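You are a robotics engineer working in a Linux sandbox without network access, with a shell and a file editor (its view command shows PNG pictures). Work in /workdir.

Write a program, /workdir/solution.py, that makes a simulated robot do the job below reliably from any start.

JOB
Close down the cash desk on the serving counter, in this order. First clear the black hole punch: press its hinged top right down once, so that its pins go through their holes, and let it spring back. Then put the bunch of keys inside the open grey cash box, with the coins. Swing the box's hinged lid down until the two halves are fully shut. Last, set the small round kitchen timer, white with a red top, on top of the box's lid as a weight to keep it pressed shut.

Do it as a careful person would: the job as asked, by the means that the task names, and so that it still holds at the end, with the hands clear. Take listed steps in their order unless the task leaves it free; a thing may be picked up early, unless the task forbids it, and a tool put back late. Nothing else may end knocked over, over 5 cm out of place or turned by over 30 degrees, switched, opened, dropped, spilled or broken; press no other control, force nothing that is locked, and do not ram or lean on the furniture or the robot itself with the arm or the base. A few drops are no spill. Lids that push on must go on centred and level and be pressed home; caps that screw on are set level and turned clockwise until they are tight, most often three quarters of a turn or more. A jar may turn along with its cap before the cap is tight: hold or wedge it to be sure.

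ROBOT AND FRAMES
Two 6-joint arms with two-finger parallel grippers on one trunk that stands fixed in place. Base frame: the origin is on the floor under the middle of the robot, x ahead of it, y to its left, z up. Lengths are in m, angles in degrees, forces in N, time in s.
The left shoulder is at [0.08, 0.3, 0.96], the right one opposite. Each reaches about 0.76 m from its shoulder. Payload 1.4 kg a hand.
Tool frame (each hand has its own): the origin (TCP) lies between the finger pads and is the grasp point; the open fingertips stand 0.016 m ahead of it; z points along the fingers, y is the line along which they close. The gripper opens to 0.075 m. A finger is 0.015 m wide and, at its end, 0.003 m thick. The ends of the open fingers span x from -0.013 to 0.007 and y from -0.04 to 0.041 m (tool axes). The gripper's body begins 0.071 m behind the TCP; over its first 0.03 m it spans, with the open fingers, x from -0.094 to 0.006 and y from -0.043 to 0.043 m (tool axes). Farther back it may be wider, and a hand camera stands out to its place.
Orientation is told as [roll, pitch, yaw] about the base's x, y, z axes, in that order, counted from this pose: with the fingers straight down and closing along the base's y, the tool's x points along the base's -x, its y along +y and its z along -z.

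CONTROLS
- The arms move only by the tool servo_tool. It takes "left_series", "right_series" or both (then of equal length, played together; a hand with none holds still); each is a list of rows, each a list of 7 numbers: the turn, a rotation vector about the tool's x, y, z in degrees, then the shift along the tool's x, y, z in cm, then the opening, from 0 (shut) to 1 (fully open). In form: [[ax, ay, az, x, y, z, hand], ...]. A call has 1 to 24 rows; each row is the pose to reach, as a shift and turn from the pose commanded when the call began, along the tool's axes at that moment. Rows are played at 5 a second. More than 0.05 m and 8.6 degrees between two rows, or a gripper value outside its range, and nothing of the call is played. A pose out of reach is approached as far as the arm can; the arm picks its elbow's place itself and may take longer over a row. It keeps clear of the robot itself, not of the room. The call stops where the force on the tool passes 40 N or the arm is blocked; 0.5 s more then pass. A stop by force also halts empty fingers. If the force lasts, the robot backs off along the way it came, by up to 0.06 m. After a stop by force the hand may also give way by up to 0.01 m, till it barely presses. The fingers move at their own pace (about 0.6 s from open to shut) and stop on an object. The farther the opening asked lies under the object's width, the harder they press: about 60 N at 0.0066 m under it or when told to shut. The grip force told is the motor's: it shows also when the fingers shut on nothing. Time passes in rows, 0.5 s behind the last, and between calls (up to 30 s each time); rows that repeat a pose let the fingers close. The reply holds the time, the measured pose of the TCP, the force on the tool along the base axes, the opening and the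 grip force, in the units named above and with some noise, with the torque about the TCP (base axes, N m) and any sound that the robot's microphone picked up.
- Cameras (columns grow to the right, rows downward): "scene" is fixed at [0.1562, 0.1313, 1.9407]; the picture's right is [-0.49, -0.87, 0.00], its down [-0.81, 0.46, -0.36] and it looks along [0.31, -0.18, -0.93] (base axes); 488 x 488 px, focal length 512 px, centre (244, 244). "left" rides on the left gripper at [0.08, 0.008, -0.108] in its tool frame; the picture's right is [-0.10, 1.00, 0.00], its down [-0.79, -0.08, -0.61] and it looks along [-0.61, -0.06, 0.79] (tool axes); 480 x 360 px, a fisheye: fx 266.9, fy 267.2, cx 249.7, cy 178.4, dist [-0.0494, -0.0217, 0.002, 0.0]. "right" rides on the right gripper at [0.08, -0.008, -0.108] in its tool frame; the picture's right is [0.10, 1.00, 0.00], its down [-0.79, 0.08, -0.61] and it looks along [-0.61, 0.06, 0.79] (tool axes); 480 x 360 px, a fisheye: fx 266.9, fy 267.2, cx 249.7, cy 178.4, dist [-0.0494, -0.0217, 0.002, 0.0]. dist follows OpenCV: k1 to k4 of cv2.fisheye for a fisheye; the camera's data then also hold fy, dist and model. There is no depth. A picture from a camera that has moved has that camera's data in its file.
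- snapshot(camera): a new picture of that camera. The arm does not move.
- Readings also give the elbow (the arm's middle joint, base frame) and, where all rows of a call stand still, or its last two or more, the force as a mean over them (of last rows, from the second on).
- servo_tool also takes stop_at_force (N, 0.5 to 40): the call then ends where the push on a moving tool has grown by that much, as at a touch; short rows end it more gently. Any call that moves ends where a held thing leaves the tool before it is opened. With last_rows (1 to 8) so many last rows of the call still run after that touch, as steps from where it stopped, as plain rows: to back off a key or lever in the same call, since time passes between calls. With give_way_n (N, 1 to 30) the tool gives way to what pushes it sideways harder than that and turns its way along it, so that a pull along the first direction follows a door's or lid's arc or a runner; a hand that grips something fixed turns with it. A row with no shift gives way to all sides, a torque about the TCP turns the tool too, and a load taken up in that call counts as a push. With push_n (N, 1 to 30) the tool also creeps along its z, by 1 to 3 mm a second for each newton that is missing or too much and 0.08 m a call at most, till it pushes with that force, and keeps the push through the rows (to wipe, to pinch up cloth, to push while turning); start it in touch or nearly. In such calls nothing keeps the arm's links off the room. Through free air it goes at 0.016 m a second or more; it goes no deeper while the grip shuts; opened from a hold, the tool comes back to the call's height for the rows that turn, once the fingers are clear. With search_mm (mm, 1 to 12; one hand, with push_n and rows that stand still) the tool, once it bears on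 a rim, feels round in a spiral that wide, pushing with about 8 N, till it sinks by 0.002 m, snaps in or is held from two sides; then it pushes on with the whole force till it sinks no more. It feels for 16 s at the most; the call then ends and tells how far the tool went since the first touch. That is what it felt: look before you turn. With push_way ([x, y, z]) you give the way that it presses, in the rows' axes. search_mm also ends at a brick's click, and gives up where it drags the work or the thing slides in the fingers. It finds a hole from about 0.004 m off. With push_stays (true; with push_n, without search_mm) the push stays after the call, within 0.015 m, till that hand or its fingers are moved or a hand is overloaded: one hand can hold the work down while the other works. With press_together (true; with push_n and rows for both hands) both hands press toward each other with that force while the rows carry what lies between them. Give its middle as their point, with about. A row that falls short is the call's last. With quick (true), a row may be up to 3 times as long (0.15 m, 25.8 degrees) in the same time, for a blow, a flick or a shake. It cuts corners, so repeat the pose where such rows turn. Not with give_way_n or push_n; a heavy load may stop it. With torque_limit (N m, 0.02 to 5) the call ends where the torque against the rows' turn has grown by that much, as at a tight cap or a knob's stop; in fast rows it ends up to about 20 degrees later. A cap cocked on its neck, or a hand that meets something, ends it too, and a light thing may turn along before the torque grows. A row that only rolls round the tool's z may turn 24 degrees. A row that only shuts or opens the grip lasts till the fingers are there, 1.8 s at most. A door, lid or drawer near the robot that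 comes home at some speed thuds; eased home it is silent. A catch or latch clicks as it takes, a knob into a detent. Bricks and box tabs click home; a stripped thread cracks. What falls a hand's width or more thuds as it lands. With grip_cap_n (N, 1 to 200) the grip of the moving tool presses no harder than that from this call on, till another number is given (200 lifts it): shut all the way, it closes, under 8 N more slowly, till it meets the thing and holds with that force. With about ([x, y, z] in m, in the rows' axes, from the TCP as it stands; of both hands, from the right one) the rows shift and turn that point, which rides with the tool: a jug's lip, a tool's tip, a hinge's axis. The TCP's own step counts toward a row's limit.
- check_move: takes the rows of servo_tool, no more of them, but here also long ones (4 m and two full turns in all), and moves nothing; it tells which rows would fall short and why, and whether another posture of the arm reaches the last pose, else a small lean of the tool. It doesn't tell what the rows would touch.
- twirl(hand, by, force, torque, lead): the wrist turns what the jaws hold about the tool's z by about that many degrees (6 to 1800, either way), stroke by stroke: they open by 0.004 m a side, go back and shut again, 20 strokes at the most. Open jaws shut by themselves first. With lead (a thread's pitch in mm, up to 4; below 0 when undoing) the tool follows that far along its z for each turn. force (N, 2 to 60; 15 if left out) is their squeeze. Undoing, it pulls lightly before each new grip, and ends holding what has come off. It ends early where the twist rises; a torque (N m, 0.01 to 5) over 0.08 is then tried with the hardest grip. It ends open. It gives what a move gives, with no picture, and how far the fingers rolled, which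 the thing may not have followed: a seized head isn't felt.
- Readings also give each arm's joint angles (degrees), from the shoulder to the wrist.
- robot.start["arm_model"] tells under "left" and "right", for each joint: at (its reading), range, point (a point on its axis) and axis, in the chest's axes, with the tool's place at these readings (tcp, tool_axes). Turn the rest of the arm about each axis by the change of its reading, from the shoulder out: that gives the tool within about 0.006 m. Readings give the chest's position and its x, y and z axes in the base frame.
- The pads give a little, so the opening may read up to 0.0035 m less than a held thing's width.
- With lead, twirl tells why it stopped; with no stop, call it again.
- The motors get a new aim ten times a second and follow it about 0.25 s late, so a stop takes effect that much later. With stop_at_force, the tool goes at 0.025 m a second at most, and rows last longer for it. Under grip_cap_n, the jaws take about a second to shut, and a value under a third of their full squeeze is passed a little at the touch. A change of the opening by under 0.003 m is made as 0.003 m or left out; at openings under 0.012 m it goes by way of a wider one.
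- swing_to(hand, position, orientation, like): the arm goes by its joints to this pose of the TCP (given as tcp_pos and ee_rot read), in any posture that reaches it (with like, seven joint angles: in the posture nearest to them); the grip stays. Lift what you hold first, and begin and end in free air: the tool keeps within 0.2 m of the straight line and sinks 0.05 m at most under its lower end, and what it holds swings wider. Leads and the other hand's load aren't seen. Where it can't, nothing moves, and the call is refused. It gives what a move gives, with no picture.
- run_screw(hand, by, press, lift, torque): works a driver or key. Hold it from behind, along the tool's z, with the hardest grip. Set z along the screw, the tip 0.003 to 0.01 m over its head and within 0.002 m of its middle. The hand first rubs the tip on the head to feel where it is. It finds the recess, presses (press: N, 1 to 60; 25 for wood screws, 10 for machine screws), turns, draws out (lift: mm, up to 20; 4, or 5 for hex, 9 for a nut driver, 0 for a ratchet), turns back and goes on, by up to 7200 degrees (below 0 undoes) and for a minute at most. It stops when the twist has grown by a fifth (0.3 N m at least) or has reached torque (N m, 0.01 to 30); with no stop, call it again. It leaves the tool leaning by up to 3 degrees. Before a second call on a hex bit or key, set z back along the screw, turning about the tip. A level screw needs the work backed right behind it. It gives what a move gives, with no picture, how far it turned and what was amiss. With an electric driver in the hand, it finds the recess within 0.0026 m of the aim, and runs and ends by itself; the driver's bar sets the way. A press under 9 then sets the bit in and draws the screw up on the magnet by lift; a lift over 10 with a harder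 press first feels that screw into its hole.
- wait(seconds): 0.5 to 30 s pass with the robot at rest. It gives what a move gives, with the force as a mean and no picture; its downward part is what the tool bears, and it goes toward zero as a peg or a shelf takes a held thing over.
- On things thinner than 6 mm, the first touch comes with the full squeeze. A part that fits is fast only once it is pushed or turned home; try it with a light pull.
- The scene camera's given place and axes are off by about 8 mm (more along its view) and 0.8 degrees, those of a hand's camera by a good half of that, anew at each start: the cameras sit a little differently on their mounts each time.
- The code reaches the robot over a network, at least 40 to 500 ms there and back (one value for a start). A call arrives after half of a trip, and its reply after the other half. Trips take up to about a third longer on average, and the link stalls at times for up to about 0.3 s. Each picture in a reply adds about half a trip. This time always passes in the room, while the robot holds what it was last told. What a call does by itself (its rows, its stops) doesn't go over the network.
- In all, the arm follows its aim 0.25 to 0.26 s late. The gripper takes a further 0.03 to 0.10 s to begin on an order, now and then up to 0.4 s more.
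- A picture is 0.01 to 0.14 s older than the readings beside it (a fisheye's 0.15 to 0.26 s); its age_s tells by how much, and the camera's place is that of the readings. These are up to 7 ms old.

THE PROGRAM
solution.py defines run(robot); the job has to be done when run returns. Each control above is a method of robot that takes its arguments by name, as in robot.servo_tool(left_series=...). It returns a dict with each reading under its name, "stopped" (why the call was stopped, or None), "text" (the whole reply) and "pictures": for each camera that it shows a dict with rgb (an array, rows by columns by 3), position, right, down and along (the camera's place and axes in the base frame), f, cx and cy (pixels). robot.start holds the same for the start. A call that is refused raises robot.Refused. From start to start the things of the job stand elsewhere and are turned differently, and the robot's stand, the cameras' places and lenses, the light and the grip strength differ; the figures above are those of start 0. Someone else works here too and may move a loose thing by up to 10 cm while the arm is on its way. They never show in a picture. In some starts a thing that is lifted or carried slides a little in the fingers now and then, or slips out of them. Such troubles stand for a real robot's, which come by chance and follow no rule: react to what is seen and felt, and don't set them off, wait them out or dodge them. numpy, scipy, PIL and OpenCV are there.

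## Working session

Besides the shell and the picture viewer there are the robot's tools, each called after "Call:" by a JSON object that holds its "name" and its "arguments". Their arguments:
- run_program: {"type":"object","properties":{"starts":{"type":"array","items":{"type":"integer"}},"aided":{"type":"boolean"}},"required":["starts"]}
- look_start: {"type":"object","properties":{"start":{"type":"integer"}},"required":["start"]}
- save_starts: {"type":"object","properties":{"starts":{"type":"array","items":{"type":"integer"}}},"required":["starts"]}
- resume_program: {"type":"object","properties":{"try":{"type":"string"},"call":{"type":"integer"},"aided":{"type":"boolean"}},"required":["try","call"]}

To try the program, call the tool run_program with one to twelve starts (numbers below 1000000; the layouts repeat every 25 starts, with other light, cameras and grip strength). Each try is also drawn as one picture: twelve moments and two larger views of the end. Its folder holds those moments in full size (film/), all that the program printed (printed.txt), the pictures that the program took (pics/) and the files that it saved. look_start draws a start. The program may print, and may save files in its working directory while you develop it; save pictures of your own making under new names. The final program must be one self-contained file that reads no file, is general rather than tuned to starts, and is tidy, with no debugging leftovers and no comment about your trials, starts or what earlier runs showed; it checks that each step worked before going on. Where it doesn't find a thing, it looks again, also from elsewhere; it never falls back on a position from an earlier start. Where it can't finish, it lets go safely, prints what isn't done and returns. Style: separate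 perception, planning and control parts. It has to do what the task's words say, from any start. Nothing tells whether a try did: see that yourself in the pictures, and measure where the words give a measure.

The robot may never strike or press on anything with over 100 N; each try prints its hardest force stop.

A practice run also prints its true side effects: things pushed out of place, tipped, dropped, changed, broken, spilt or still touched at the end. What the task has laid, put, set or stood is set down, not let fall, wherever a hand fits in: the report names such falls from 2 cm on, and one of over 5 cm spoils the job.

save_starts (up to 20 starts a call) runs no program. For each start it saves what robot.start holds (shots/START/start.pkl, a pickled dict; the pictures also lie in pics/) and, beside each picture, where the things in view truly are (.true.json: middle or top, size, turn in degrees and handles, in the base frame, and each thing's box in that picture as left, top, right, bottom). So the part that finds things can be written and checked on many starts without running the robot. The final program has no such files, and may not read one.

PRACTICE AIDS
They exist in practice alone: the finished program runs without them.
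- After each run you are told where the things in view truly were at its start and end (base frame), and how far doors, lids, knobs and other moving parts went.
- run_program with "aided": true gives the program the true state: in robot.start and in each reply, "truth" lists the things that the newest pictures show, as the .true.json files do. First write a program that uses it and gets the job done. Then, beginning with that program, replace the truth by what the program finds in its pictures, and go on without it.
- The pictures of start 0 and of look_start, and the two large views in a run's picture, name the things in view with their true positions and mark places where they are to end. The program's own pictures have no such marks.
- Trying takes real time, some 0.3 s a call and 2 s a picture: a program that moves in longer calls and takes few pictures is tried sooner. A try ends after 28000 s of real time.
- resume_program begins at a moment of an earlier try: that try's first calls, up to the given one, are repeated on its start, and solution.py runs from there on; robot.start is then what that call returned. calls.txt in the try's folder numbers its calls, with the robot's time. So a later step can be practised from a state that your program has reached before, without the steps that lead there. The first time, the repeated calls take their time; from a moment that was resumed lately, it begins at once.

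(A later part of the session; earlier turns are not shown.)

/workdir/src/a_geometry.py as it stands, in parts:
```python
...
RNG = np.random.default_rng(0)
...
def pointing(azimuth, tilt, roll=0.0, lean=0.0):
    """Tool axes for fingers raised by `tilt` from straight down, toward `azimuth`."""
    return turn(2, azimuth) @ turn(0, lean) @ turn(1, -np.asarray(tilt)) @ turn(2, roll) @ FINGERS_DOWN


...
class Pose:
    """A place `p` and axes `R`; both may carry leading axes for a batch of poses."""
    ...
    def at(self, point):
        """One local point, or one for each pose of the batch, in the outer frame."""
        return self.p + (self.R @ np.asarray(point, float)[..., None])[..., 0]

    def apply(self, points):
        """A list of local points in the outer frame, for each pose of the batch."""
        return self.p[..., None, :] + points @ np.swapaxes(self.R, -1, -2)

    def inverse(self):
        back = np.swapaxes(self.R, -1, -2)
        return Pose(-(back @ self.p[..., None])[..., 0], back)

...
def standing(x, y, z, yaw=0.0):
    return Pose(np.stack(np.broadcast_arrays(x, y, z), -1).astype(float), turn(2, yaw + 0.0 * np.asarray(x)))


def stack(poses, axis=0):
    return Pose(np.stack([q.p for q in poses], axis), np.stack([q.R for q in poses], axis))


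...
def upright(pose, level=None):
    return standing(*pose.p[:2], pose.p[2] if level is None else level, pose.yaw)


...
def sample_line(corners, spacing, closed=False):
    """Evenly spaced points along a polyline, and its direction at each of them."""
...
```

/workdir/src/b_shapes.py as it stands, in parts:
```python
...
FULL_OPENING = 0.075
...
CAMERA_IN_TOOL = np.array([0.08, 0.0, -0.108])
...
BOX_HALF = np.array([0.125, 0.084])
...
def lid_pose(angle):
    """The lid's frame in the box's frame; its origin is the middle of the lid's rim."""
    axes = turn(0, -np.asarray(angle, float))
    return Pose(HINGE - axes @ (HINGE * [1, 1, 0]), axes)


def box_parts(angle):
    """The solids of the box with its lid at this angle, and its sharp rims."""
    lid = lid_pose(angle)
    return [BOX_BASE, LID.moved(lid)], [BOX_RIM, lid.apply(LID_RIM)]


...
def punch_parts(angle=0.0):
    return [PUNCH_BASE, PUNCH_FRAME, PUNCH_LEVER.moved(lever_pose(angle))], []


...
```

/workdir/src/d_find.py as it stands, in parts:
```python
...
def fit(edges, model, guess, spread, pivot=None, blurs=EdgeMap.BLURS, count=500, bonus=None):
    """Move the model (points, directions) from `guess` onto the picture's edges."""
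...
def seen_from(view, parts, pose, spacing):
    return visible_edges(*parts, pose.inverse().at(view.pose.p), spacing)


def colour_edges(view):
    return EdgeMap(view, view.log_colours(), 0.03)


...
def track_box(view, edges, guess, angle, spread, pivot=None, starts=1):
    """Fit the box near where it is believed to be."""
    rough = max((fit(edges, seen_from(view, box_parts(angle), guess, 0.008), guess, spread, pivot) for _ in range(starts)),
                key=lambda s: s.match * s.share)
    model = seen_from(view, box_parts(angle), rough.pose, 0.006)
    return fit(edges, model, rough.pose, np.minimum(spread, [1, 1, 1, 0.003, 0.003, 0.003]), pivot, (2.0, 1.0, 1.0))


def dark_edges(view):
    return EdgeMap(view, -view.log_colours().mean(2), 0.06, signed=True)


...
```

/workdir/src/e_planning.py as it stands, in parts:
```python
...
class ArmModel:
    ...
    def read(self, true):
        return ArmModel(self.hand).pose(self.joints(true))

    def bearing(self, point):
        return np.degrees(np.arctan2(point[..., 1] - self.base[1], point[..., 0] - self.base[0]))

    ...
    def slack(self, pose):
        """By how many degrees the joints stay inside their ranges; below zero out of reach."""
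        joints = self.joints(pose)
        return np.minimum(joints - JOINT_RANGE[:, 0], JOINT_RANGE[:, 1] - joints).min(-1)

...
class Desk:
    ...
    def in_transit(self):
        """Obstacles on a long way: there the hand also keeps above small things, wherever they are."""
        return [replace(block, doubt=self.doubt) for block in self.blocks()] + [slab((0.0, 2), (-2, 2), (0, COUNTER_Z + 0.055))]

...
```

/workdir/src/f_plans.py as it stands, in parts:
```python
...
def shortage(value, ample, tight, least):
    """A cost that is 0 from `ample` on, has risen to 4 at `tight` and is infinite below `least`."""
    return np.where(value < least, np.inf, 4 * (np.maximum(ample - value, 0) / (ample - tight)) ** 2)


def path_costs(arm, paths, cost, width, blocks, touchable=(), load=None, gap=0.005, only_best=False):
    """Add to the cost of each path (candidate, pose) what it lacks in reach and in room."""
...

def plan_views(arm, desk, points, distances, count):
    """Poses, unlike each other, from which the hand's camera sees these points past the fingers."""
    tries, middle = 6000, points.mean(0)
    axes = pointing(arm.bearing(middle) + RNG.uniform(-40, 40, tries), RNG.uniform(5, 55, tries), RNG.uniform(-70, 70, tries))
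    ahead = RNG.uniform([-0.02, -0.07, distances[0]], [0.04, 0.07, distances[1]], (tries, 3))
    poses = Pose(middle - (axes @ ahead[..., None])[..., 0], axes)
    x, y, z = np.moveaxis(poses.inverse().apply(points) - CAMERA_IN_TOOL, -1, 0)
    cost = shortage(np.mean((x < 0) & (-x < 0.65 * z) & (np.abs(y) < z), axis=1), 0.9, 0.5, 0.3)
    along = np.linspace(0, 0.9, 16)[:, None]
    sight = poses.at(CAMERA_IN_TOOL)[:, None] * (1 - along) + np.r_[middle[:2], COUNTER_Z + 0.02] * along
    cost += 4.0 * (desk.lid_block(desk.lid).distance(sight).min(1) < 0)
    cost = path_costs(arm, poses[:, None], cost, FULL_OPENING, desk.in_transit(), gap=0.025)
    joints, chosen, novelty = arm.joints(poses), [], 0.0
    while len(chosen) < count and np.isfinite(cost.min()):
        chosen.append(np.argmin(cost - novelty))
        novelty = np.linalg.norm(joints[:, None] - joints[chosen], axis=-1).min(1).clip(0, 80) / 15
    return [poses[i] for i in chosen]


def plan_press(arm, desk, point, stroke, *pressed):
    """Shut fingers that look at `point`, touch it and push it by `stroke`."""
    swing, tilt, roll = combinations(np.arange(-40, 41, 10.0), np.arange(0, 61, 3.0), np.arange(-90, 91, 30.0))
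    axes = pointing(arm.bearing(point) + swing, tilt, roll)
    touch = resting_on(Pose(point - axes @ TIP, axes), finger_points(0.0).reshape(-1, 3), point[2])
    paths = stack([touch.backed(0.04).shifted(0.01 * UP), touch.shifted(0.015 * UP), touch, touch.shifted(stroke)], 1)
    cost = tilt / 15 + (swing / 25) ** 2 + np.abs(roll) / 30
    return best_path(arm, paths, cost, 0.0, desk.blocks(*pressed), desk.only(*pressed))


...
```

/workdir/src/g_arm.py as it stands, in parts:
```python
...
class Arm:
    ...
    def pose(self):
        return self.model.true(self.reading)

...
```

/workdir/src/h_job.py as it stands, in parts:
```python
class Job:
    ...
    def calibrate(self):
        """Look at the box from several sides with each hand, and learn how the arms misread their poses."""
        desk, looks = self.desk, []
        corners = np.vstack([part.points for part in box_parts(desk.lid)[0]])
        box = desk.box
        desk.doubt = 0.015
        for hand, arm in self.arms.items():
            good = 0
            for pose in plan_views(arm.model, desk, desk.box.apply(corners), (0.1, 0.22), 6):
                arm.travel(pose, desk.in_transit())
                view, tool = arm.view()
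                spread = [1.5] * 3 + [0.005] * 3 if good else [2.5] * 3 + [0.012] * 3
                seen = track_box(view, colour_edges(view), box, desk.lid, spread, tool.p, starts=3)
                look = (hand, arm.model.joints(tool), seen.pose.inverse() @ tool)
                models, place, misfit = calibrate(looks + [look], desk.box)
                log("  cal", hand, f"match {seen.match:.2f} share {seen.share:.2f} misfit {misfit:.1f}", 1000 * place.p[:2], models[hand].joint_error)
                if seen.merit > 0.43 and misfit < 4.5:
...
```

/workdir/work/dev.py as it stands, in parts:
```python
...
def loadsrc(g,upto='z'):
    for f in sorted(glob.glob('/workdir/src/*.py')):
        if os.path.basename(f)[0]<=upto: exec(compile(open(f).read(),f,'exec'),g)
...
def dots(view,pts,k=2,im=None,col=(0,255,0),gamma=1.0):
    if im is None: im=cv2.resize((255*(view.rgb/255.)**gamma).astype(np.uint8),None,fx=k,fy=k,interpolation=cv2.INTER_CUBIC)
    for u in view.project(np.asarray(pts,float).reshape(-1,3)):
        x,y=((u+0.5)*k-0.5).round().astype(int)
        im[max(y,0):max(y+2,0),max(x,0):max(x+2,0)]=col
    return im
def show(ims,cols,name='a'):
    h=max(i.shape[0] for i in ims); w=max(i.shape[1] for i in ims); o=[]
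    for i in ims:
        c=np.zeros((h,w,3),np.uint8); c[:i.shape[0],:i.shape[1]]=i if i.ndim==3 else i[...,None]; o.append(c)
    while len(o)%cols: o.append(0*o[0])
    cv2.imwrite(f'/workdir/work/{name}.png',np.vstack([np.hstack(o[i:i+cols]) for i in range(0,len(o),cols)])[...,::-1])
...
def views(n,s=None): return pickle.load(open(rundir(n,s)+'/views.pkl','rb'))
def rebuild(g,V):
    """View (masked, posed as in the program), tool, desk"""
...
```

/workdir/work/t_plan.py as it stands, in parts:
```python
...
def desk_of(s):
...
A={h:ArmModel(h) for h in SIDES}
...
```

View /workdir/work/a.png

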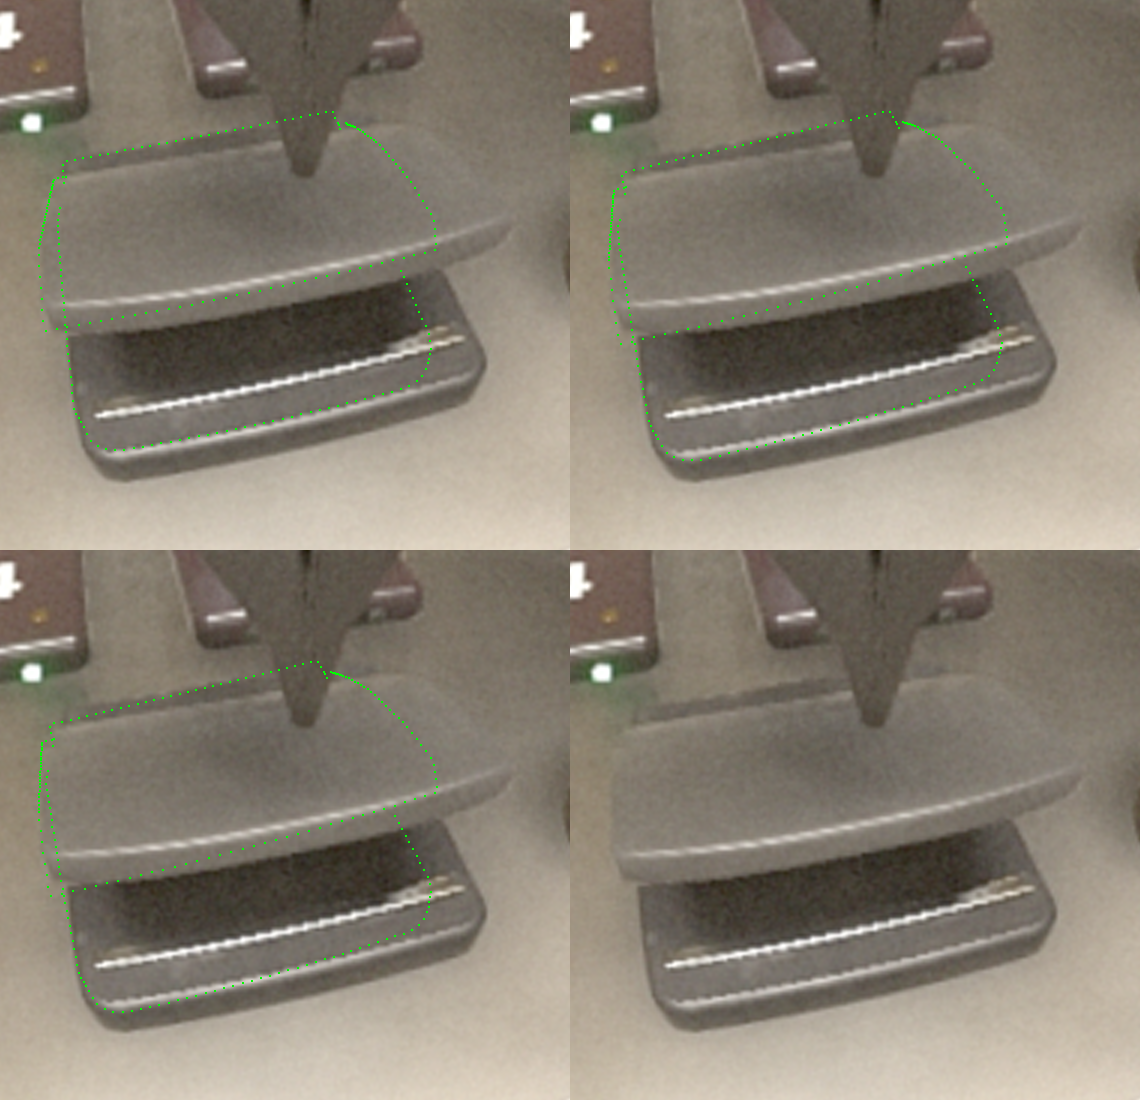

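```bash
cd /workdir/work; cat > t_punch.py <<'EOF'
from dev import *; loadsrc(globals(),'f')
VV=views(8); V=VV[-1]; v,t,d=rebuild(globals(),V); ims=[]
g=upright(d.punch,.88)
for E in (dark_edges(v),colour_edges(v),):
    M=seen_from(v,punch_parts(),g,.003); s=fit(E,M,g,[1,1,3,.008,.008,.012]); print(s.pose.p,s.pose.yaw,s.match)
    M=seen_from(v,punch_parts(),s.pose,.003); s=fit(E,M,s.pose,[1,1,3,.004,.004,.004]); print(s.pose.p,s.pose.yaw,s.match)
    ims.append(dots(v,s.pose.apply(M[0]),3,gamma=.6)[::-1,::-1][450:1000,380:950])
for V in VV[1:3]:
    v,t,d=rebuild(globals(),V); s=track_box(v,colour_edges(v),d.box,105,[2.5]*3+[.012]*3,t.p,3); print(s.pose.p,s.match)
    ims.append(dots(v,s.pose.apply(seen_from(v,box_parts(105),s.pose,.004)[0]),1.7,gamma=.6)[::-1,::-1])
show(ims,2)
EOF
OMP_NUM_THREADS=1 python3 t_punch.py
```

```text
[0.52076268 0.21773706 0.90333498] -2.870462740448753 0.21993689103560013
[0.52069879 0.21829807 0.90246769] -1.9957731129240657 0.2227671725078694
[0.52427683 0.22105711 0.88771308] -1.953755633647965 0.3519097593821347
[0.52420161 0.22157562 0.88691322] -1.8380702182521313 0.38707795211572965
[ 0.50912563 -0.09811756  0.85981688] 0.5019015931246573
[ 0.50472084 -0.08635486  0.88329795] 0.5645249081354071
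```

View /workdir/work/a.png

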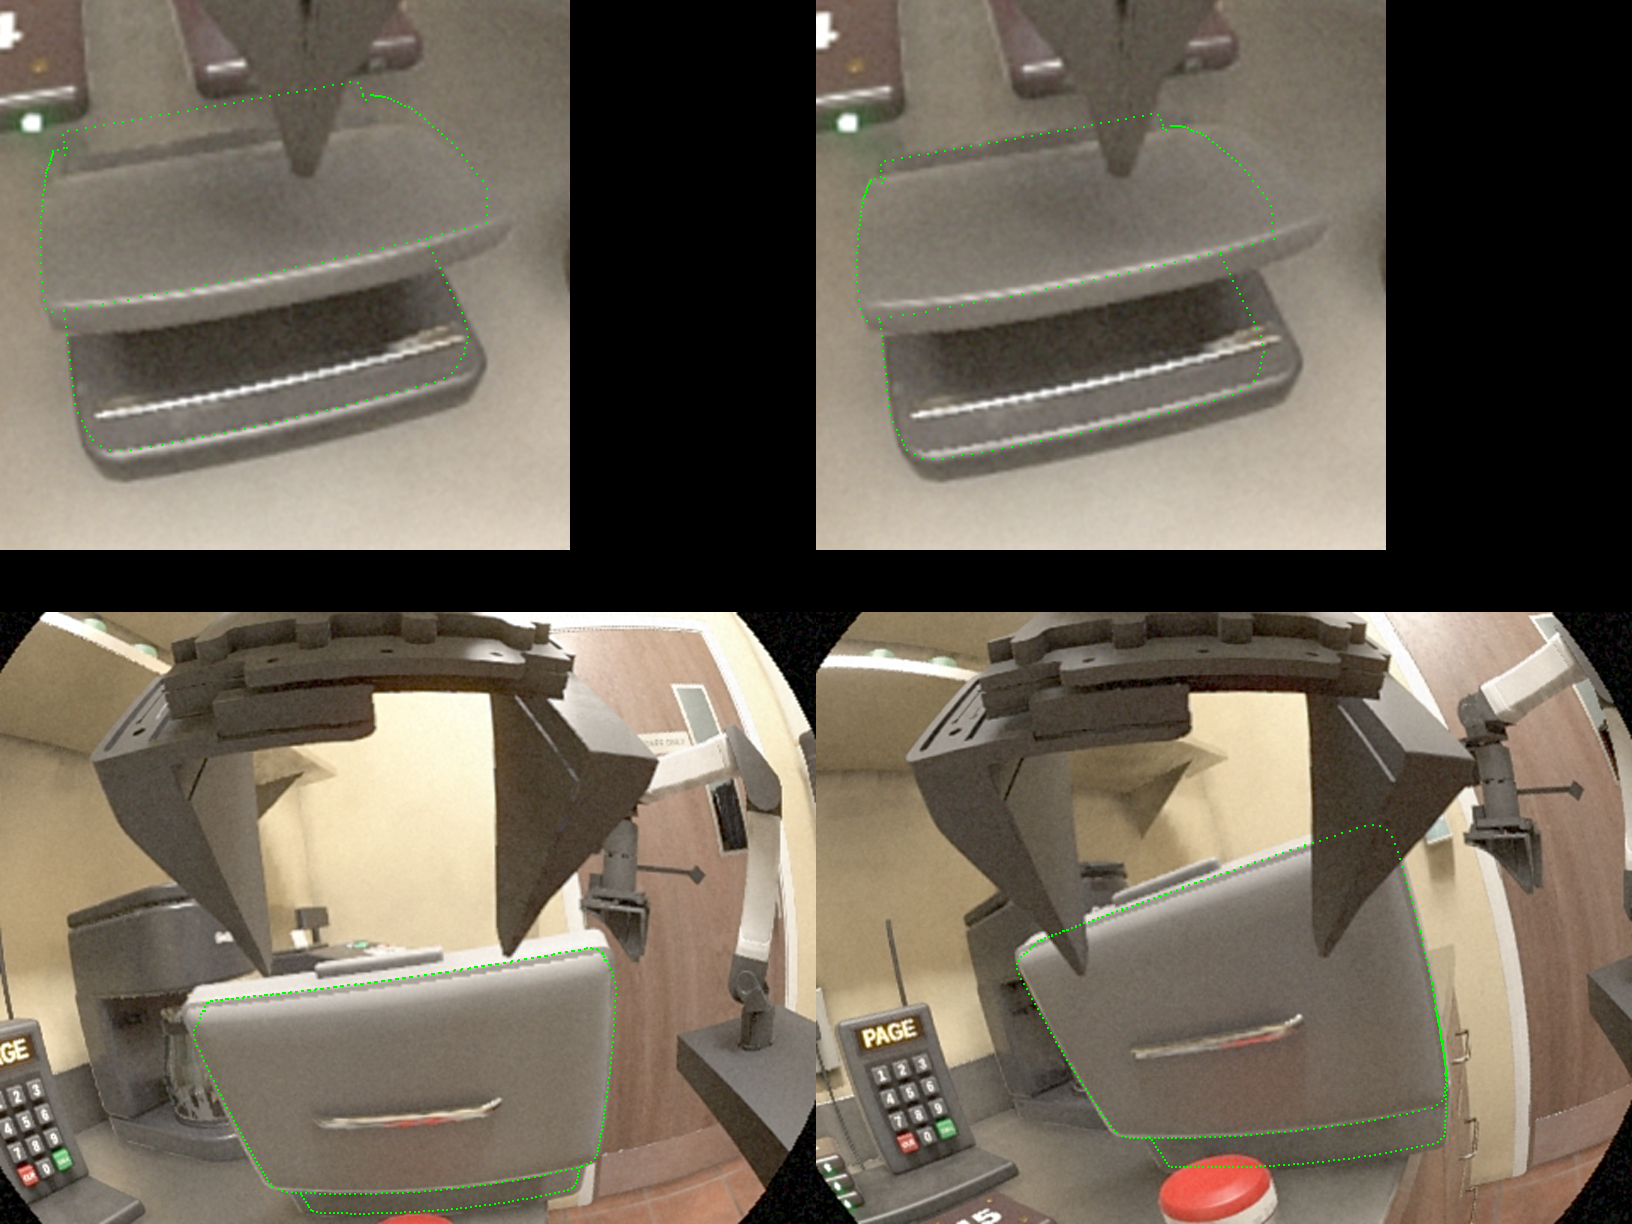

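```bash
cd /workdir; python3 - <<'EOF'
p='/workdir/src/f_plans.py'; s=open(p).read()
a=s.index('def plan_views('); b=s.index('def plan_press(')
s=s[:a]+'''def share_in_view(desk, poses, points):
    """Which share of the points a hand's camera sees below its fingers and past the lid."""
    x, y, z = np.moveaxis(poses.inverse().apply(points) - CAMERA_IN_TOOL, -1, 0)
    lid = (desk.box @ lid_pose(desk.lid) @ standing(0, 0, 0.004)).inverse()
    eye, ends = lid.apply(poses.at(CAMERA_IN_TOOL))[:, None], lid.apply(points)
    crossing = ends + (eye - ends) * ends[:, 2:] / (ends[:, 2:] - eye[..., 2:])
    hidden = (eye[..., 2] * ends[:, 2] < 0) & np.all(np.abs(crossing[..., :2]) < BOX_HALF + 0.005, axis=-1)
    return np.mean((x < 0) & (-x < 0.75 * z) & (np.abs(y) < z) & ~hidden, axis=1)


def plan_views(arm, desk, points, distances, count):
    """Poses, unlike each other, from which the hand's camera sees these points."""
    tries, middle = 30000, points.mean(0)
    axes = pointing(arm.bearing(middle) + RNG.uniform(-75, 75, tries), RNG.uniform(0, 65, tries), RNG.uniform(-100, 100, tries))
    ahead = RNG.uniform([-0.04, -0.1, distances[0]], [0.04, 0.1, distances[1]], (tries, 3))
    poses = Pose(middle - (axes @ ahead[..., None])[..., 0], axes)
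    poses = poses[arm.slack(poses) > 3]
    share = share_in_view(desk, poses, points)
    cost = shortage(share, 0.95, 0.65, share.max() - 0.25) + (np.abs(arm.joints(poses)[:, 4:]).sum(1) / 110) ** 2
    cost = path_costs(arm, poses[:, None], cost, FULL_OPENING, desk.in_transit(), gap=0.025)
    joints, chosen, novelty = arm.joints(poses), [], 0.0
    while len(chosen) < count and np.isfinite(cost.min()):
        chosen.append(np.argmin(cost - novelty))
        novelty = np.linalg.norm(joints[:, None] - joints[chosen], axis=-1).min(1).clip(0, 70) / 20
        cost[chosen[-1]] = np.inf
    return [poses[i] for i in chosen]


'''+s[b:]
open(p,'w').write(s)
p='/workdir/src/h_job.py'; s=open(p).read()
s=s.replace("corners = np.vstack([part.points for part in box_parts(desk.lid)[0]])","rims = np.vstack([sample_line(rim, 0.04, True)[0] for rim in box_parts(desk.lid)[1]])").replace("desk.box.apply(corners), (0.1, 0.22)","desk.box.apply(rims), (0.08, 0.22)")
open(p,'w').write(s)
EOF
cd work; cat > t_view.py <<'EOF'
from t_plan import *
for s in range(0,25):
    d=desk_of(s); d.doubt=.015; rims=d.box.apply(np.vstack([sample_line(rim, 0.04, True)[0] for rim in box_parts(105)[1]])); t=time.time()
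    o=f'{s} {d.box.yaw:.0f}'
    for h,a in A.items():
        P=stack(plan_views(a,d,rims,(.08,.22),3)); o+=f' | {100*share_in_view(d,P,rims)} {a.joints(P)[:,4]}'
    print(o,f'{time.time()-t:.1f}')
EOF
OMP_NUM_THREADS=1 python3 t_view.py
```

```text
0 -93 | [92. 92. 80.] [ -7. -41. -12.] | [90. 90. 90.] [-6. 25. 29.] 0.2
1 -125 | [85. 90. 80.] [-17. -44.   2.] | [100.  90. 100.] [-10.   5.  35.] 0.2
2 101 | [100.  92.  95.] [-25. -44. -52.] | [62. 65. 60.] [ 5. 26. 12.] 0.1
3 -176 | [88. 80. 78.] [-34.  -2. -26.] | [ 95.  92. 100.] [-29.   7.   1.] 0.2
4 -96 | [88. 90. 90.] [ -2. -17. -30.] | [90. 95. 88.] [ 18. -39.  34.] 0.1
5 7 | [78. 75. 75.] [17.  1. 24.] | [92. 92. 92.] [ 7. -4. 54.] 0.2
6 4 | [82. 75. 80.] [ 7. 27. 23.] | [98. 90. 95.] [10. 39.  3.] 0.1
7 20 | [78. 62. 72.] [2. 6. 3.] | [98. 92. 92.] [ 2.  9. 50.] 0.2
8 174 | [95. 88. 82.] [  4. -38.  -3.] | [ 92. 100.  85.] [-18. -10. -42.] 0.2
9 62 | [72. 70.] [-15. -32.] | [ 98. 100. 100.] [20. 48. 63.] 0.1
10 -169 | [85. 78. 78.] [-19. -11.  -2.] | [90. 88. 90.] [-11. -15.  -2.] 0.2
11 61 | [60.] [-16.] | [95. 92. 98.] [17. 30. 57.] 0.2Traceback (most recent call last):
  File "/workdir/work/t_view.py", line 6, in <module>
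    P=stack(plan_views(a,d,rims,(.08,.22),3)); o+=f' | {100*share_in_view(d,P,rims)} {a.joints(P)[:,4]}'
  File "/workdir/src/a_geometry.py", line 92, in stack
    return Pose(np.stack([q.p for q in poses], axis), np.stack([q.R for q in poses], axis))
                ~~~~~~~~^^^^^^^^^^^^^^^^^^^^^^^^^^^^
    raise ValueError('need at least one array to stack')
ValueError: need at least one array to stack
```

```bash
cd /workdir; wc -l src/*.py work/*.py; cat src/a_geometry.py src/b_shapes.py
```

```text
   173 src/a_geometry.py
   105 src/b_shapes.py
   129 src/c_vision.py
   197 src/d_find.py
   200 src/e_planning.py
    18 src/e_z_calibrate.py
   214 src/f_plans.py
   122 src/g_arm.py
   239 src/h_job.py
    27 work/an_err.py
    21 work/an_err2.py
    25 work/an_err3.py
    86 work/base.py
    38 work/bundle.py
    33 work/cal_box.py
    23 work/cal_box2.py
    28 work/cal_fing.py
    30 work/cal_punch.py
    28 work/cal_timer.py
    29 work/cam.py
    30 work/debug.py
    44 work/dev.py
    34 work/e1.py
    37 work/e2.py
    18 work/e3.py
    26 work/e4.py
    17 work/hand1.py
    19 work/hand2.py
    12 work/mont.py
    38 work/ov.py
    23 work/sheet.py
     7 work/t_kin.py
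    35 work/t_plan.py
    11 work/t_punch.py
    14 work/t_scene.py
     7 work/t_view.py
  2137 total
"""Close down the cash desk: clear the punch, stow the keys, shut the box, weight its lid.

The file has five parts: geometry, the shapes of things, perception, planning and control.
All lengths are in metres and all poses in the robot's base frame.
"""
from dataclasses import dataclass, replace

import cv2
import numpy as np
from scipy.optimize import least_squares
from scipy.spatial import ConvexHull
from scipy.spatial.transform import Rotation

# ======================================================================================
# Geometry
# ======================================================================================

UP = np.array([0.0, 0.0, 1.0])
FINGERS_DOWN = np.diag([-1.0, 1.0, -1.0])
RNG = np.random.default_rng(0)


def unit(v):
    return v / (np.linalg.norm(v, axis=-1, keepdims=True) + 1e-12)


def turn(axis, degrees):
    """Rotation matrices about the coordinate axis 0, 1 or 2."""
    angle = np.radians(np.asarray(degrees, float))
    i, j = (axis + 1) % 3, (axis + 2) % 3
    m = np.zeros(angle.shape + (3, 3))
    m[..., axis, axis] = 1.0
    m[..., i, i] = m[..., j, j] = np.cos(angle)
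    m[..., j, i] = np.sin(angle)
    m[..., i, j] = -np.sin(angle)
    return m


def from_rotvec(degrees):
    return Rotation.from_rotvec(degrees, degrees=True).as_matrix()


def to_rotvec(matrix):
    return Rotation.from_matrix(matrix).as_rotvec(degrees=True)


def pointing(azimuth, tilt, roll=0.0, lean=0.0):
    """Tool axes for fingers raised by `tilt` from straight down, toward `azimuth`."""
    return turn(2, azimuth) @ turn(0, lean) @ turn(1, -np.asarray(tilt)) @ turn(2, roll) @ FINGERS_DOWN


@dataclass
class Pose:
    """A place `p` and axes `R`; both may carry leading axes for a batch of poses."""
    p: np.ndarray
    R: np.ndarray

    def __getitem__(self, index):
        return Pose(self.p[index], self.R[index])

    def __matmul__(self, other):
        return Pose(self.at(other.p), self.R @ other.R)

    def at(self, point):
        """One local point, or one for each pose of the batch, in the outer frame."""
        return self.p + (self.R @ np.asarray(point, float)[..., None])[..., 0]

    def apply(self, points):
        """A list of local points in the outer frame, for each pose of the batch."""
        return self.p[..., None, :] + points @ np.swapaxes(self.R, -1, -2)

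    def inverse(self):
        back = np.swapaxes(self.R, -1, -2)
        return Pose(-(back @ self.p[..., None])[..., 0], back)

    def shifted(self, shift):
        return Pose(self.p + shift, self.R)

    def backed(self, distance):
        return self.shifted(-distance * self.R[..., 2])

    @property
    def yaw(self):
        return np.degrees(np.arctan2(self.R[..., 1, 0], self.R[..., 0, 0]))


def standing(x, y, z, yaw=0.0):
    return Pose(np.stack(np.broadcast_arrays(x, y, z), -1).astype(float), turn(2, yaw + 0.0 * np.asarray(x)))


def stack(poses, axis=0):
    return Pose(np.stack([q.p for q in poses], axis), np.stack([q.R for q in poses], axis))


def combinations(*choices):
    """Every combination of the choices, as one flat array for each of them."""
    return [part.ravel() for part in np.meshgrid(*choices, indexing="ij")]


def apart(a, b):
    """Distance and angle between two poses."""
    return np.linalg.norm(a.p - b.p), np.linalg.norm(to_rotvec(a.R.T @ b.R))


def upright(pose, level=None):
    return standing(*pose.p[:2], pose.p[2] if level is None else level, pose.yaw)


def between(a, b, step, turn_step):
    """Poses on the straight way from a (left out) to b."""
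    swing = to_rotvec(a.R.T @ b.R)
    count = int(np.ceil(max(np.linalg.norm(b.p - a.p) / step, np.linalg.norm(swing) / turn_step, 1.0)))
    return [Pose(a.p + t * (b.p - a.p), a.R @ from_rotvec(t * swing)) for t in np.arange(1, count + 1) / count]


def rounded_rectangle(half_x, half_y, radius, z, per_corner=4):
    """Corners of a level loop, counter-clockwise."""
    angle = np.radians(np.add.outer([0, 90, 180, 270], np.linspace(0, 90, per_corner))).ravel()
    sign = np.repeat([[1, 1], [-1, 1], [-1, -1], [1, -1]], per_corner, axis=0)
    xy = sign * [half_x - radius, half_y - radius] + radius * np.c_[np.cos(angle), np.sin(angle)]
    return np.c_[xy, np.full(len(xy), z)]


def circle(radius, z, count=32):
    angle = np.linspace(0, 2 * np.pi, count, endpoint=False)
    return np.c_[radius * np.cos(angle), radius * np.sin(angle), np.full(count, z)]


def cuboid(xs, ys, zs):
    return np.array([(x, y, z) for x in xs for y in ys for z in zs], float)


def sample_line(corners, spacing, closed=False):
    """Evenly spaced points along a polyline, and its direction at each of them."""
    corners = np.asarray(corners, float)
    if closed:
        corners = np.vstack([corners, corners[:1]])
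    legs = np.diff(corners, axis=0)
    run = np.r_[0.0, np.cumsum(np.linalg.norm(legs, axis=1))]
    count = max(1, round(run[-1] / spacing))
    marks = (np.arange(count) + 0.5) * run[-1] / count
    leg = np.searchsorted(run, marks) - 1
    return corners[leg] + unit(legs[leg]) * (marks - run[leg])[:, None], unit(legs[leg])


class Solid:
    """The convex hull of some points."""

    def __init__(self, *points):
        points = np.vstack(points)
        hull = ConvexHull(points)
        self.points = points[hull.vertices]
        self.planes = np.unique(hull.equations.round(6), axis=0)

    def moved(self, pose):
        return Solid(pose.apply(self.points))

    def outline(self, eye):
        """Corners of the silhouette as seen from `eye`, clockwise in a picture."""
        rays = self.points - eye
        ahead = unit(unit(rays).mean(0))
        right = unit(np.cross(ahead, np.eye(3)[np.argmin(np.abs(ahead))]))
        flat = np.c_[rays @ right, rays @ np.cross(ahead, right)] / np.maximum(rays @ ahead, 1e-4)[:, None]
        return self.points[ConvexHull(flat).vertices]

    def hides(self, points, eye, grow):
        """Which points the solid, grown by `grow`, hides from `eye`."""
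        at_point = points @ self.planes[:, :3].T + self.planes[:, 3] - grow
        at_eye = eye @ self.planes[:, :3].T + self.planes[:, 3] - grow
        crossing = at_point / np.where(np.abs(at_point - at_eye) < 1e-9, 1e-9, at_point - at_eye)
        enters = np.where(at_point > 0, crossing, 0.0).max(1)
        leaves = np.where(at_eye > 0, crossing, 1.0).min(1)
        return (enters < leaves) & ~((at_point > 0) & (at_eye > 0)).any(1)


# ======================================================================================
# Shapes of the hand and of the things
# ======================================================================================

COUNTER_Z = 0.88
FULL_OPENING = 0.075
TIP = np.array([0.0, 0.0, 0.0155])
CAMERA_IN_TOOL = np.array([0.08, 0.0, -0.108])

# Sections of a finger in the tool frame: z, far x, near x, thickness at the near and far edge.
FINGER_SECTIONS = ((0.015, -0.0055, 0.007, 0.0018, 0.0018), (-0.014, -0.027, 0.007, 0.007, 0.004),
                   (-0.046, -0.047, 0.007, 0.020, 0.016), (-0.066, -0.088, 0.007, 0.0235, 0.0235))
PALM = Solid(cuboid((-0.094, 0.006), (-0.044, 0.044), (-0.101, -0.071)))
FINGER_RACK = Solid(cuboid((-0.02, 0.006), (-0.04, 0.04), (-0.071, -0.061)))


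def finger_corners(side, width):
    """Corners of each section: far inner, near inner, near outer, far outer."""
    corners = [[(far, 0, z), (near, 0, z), (near, thick_near, z), (far, thick_far, z)]
               for z, far, near, thick_near, thick_far in FINGER_SECTIONS]
    return (np.array(corners) + [0, width / 2, 0]) * [1, side, 1]


def hand_solids(width):
    fingers = [finger_corners(side, width) for side in (1, -1)]
    return [Solid(a, b) for finger in fingers for a, b in zip(finger, finger[1:])] + [PALM, FINGER_RACK]


def finger_edges(width):
    """The fingers' silhouette as their own camera sees it."""
    lines = [sample_line(np.vstack([c[2::-1, 0], c[:3, 2]]), 0.002)
             for c in (finger_corners(side, width) for side in (1, -1))]
    return [np.vstack(part) for part in zip(*lines)]


# The box's frame: x along the hinge, y from the front to the hinge, origin under its middle.
BOX_HALF = np.array([0.125, 0.084])
BOX_RIM_Z = 0.053
COIN_TOP_Z = 0.006
HINGE = np.array([0.0, 0.086, 0.054])
LID_THICK = 0.0305
LID_OPEN = 105.0
HANDLE_HALF = np.array([0.055, 0.005])
BOX_RIM = rounded_rectangle(*BOX_HALF, 0.011, BOX_RIM_Z)
BOX_BASE = Solid(BOX_RIM, rounded_rectangle(0.119, 0.0765, 0.011, 0.001))
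LID_RIM = rounded_rectangle(*BOX_HALF, 0.011, 0.0)
LID = Solid(LID_RIM, rounded_rectangle(0.1228, 0.0812, 0.011, 0.0237),
            rounded_rectangle(0.111, 0.070, 0.011, LID_THICK))


def lid_pose(angle):
    """The lid's frame in the box's frame; its origin is the middle of the lid's rim."""
    axes = turn(0, -np.asarray(angle, float))
    return Pose(HINGE - axes @ (HINGE * [1, 1, 0]), axes)


def box_parts(angle):
    """The solids of the box with its lid at this angle, and its sharp rims."""
    lid = lid_pose(angle)
    return [BOX_BASE, LID.moved(lid)], [BOX_RIM, lid.apply(LID_RIM)]


# The punch's frame: x from the lever's raised end to its hinge.
PUNCH_PIVOT = np.array([0.029, 0.0, 0.034])
PUNCH_BUTTON = np.array([-0.036, 0.0, 0.0722])
PUNCH_STROKE = 16.0
PUNCH_BASE = Solid(*(rounded_rectangle(0.0525, 0.0575, 0.011, z) for z in (0.0, 0.011)))
PUNCH_FRAME = Solid(cuboid((0.0, 0.04), (-0.0486, 0.0486), (0.007, 0.04)))
PUNCH_LEVER = Solid([(x, side * y, z) for side in (1, -1) for x, y, z in (
    (-0.044, 0.051, 0.074), (-0.048, 0.049, 0.070), (-0.045, 0.053, 0.0613), (-0.025, 0.051, 0.0703),
    (0.0, 0.051, 0.0607), (0.02, 0.051, 0.049), (0.0377, 0.053, 0.035), (0.0377, 0.053, 0.03))])


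def lever_pose(angle):
    axes = turn(1, -np.asarray(angle, float))
    return Pose(PUNCH_PIVOT - axes @ PUNCH_PIVOT, axes)


def punch_parts(angle=0.0):
    return [PUNCH_BASE, PUNCH_FRAME, PUNCH_LEVER.moved(lever_pose(angle))], []


TIMER_RADIUS = 0.031
TIMER_HEIGHT = 0.061
TIMER_CAP = Solid(circle(0.0304, 0.0485), circle(0.0279, 0.0564), circle(0.019, TIMER_HEIGHT))
TIMER = Solid(TIMER_CAP.points, circle(TIMER_RADIUS, 0.0))

# The keys' frame: x from the ring along the middle key; the blue head lies lowest, toward -y.
KEY_RING = np.array([-0.021, 0.0, 0.0])
KEY_HEADS = np.array([-0.0045, 0.0, 0.0])
KEY_HEADS_WIDTH = 0.045
KEY_OUTLINE = np.vstack([circle(0.036, z, 12) for z in (0.0, 0.007)])
KEY_BLUE = np.array([[-0.006, -0.017, 0.0], [-0.0105, -0.0145, 0.0], [-0.0015, -0.0135, 0.0]])


def key_edges():
    blade = np.array([(0.0275, 0.0045), (0.051, 0.0045), (0.0555, 0.0), (0.051, -0.0045), (0.0275, -0.0045)])
    head = np.array([(0.006, 0.0108), (0.025, 0.0108), (0.0275, 0.0045)])
    lines = [sample_line(circle(0.0135, 0.004)[7:26] + KEY_RING, 0.003)]
    for angle, z, side in ((30, 0.006, 1), (0, 0.004, 0), (-30, 0.002, -1)):
        for flat in [blade] + [head * [1, side]] * abs(side):
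            lines.append(sample_line(Pose(KEY_RING, turn(2, angle)).apply(np.c_[flat, np.full(len(flat), z)]), 0.003))
    return [np.vstack(part) for part in zip(*lines)]
```

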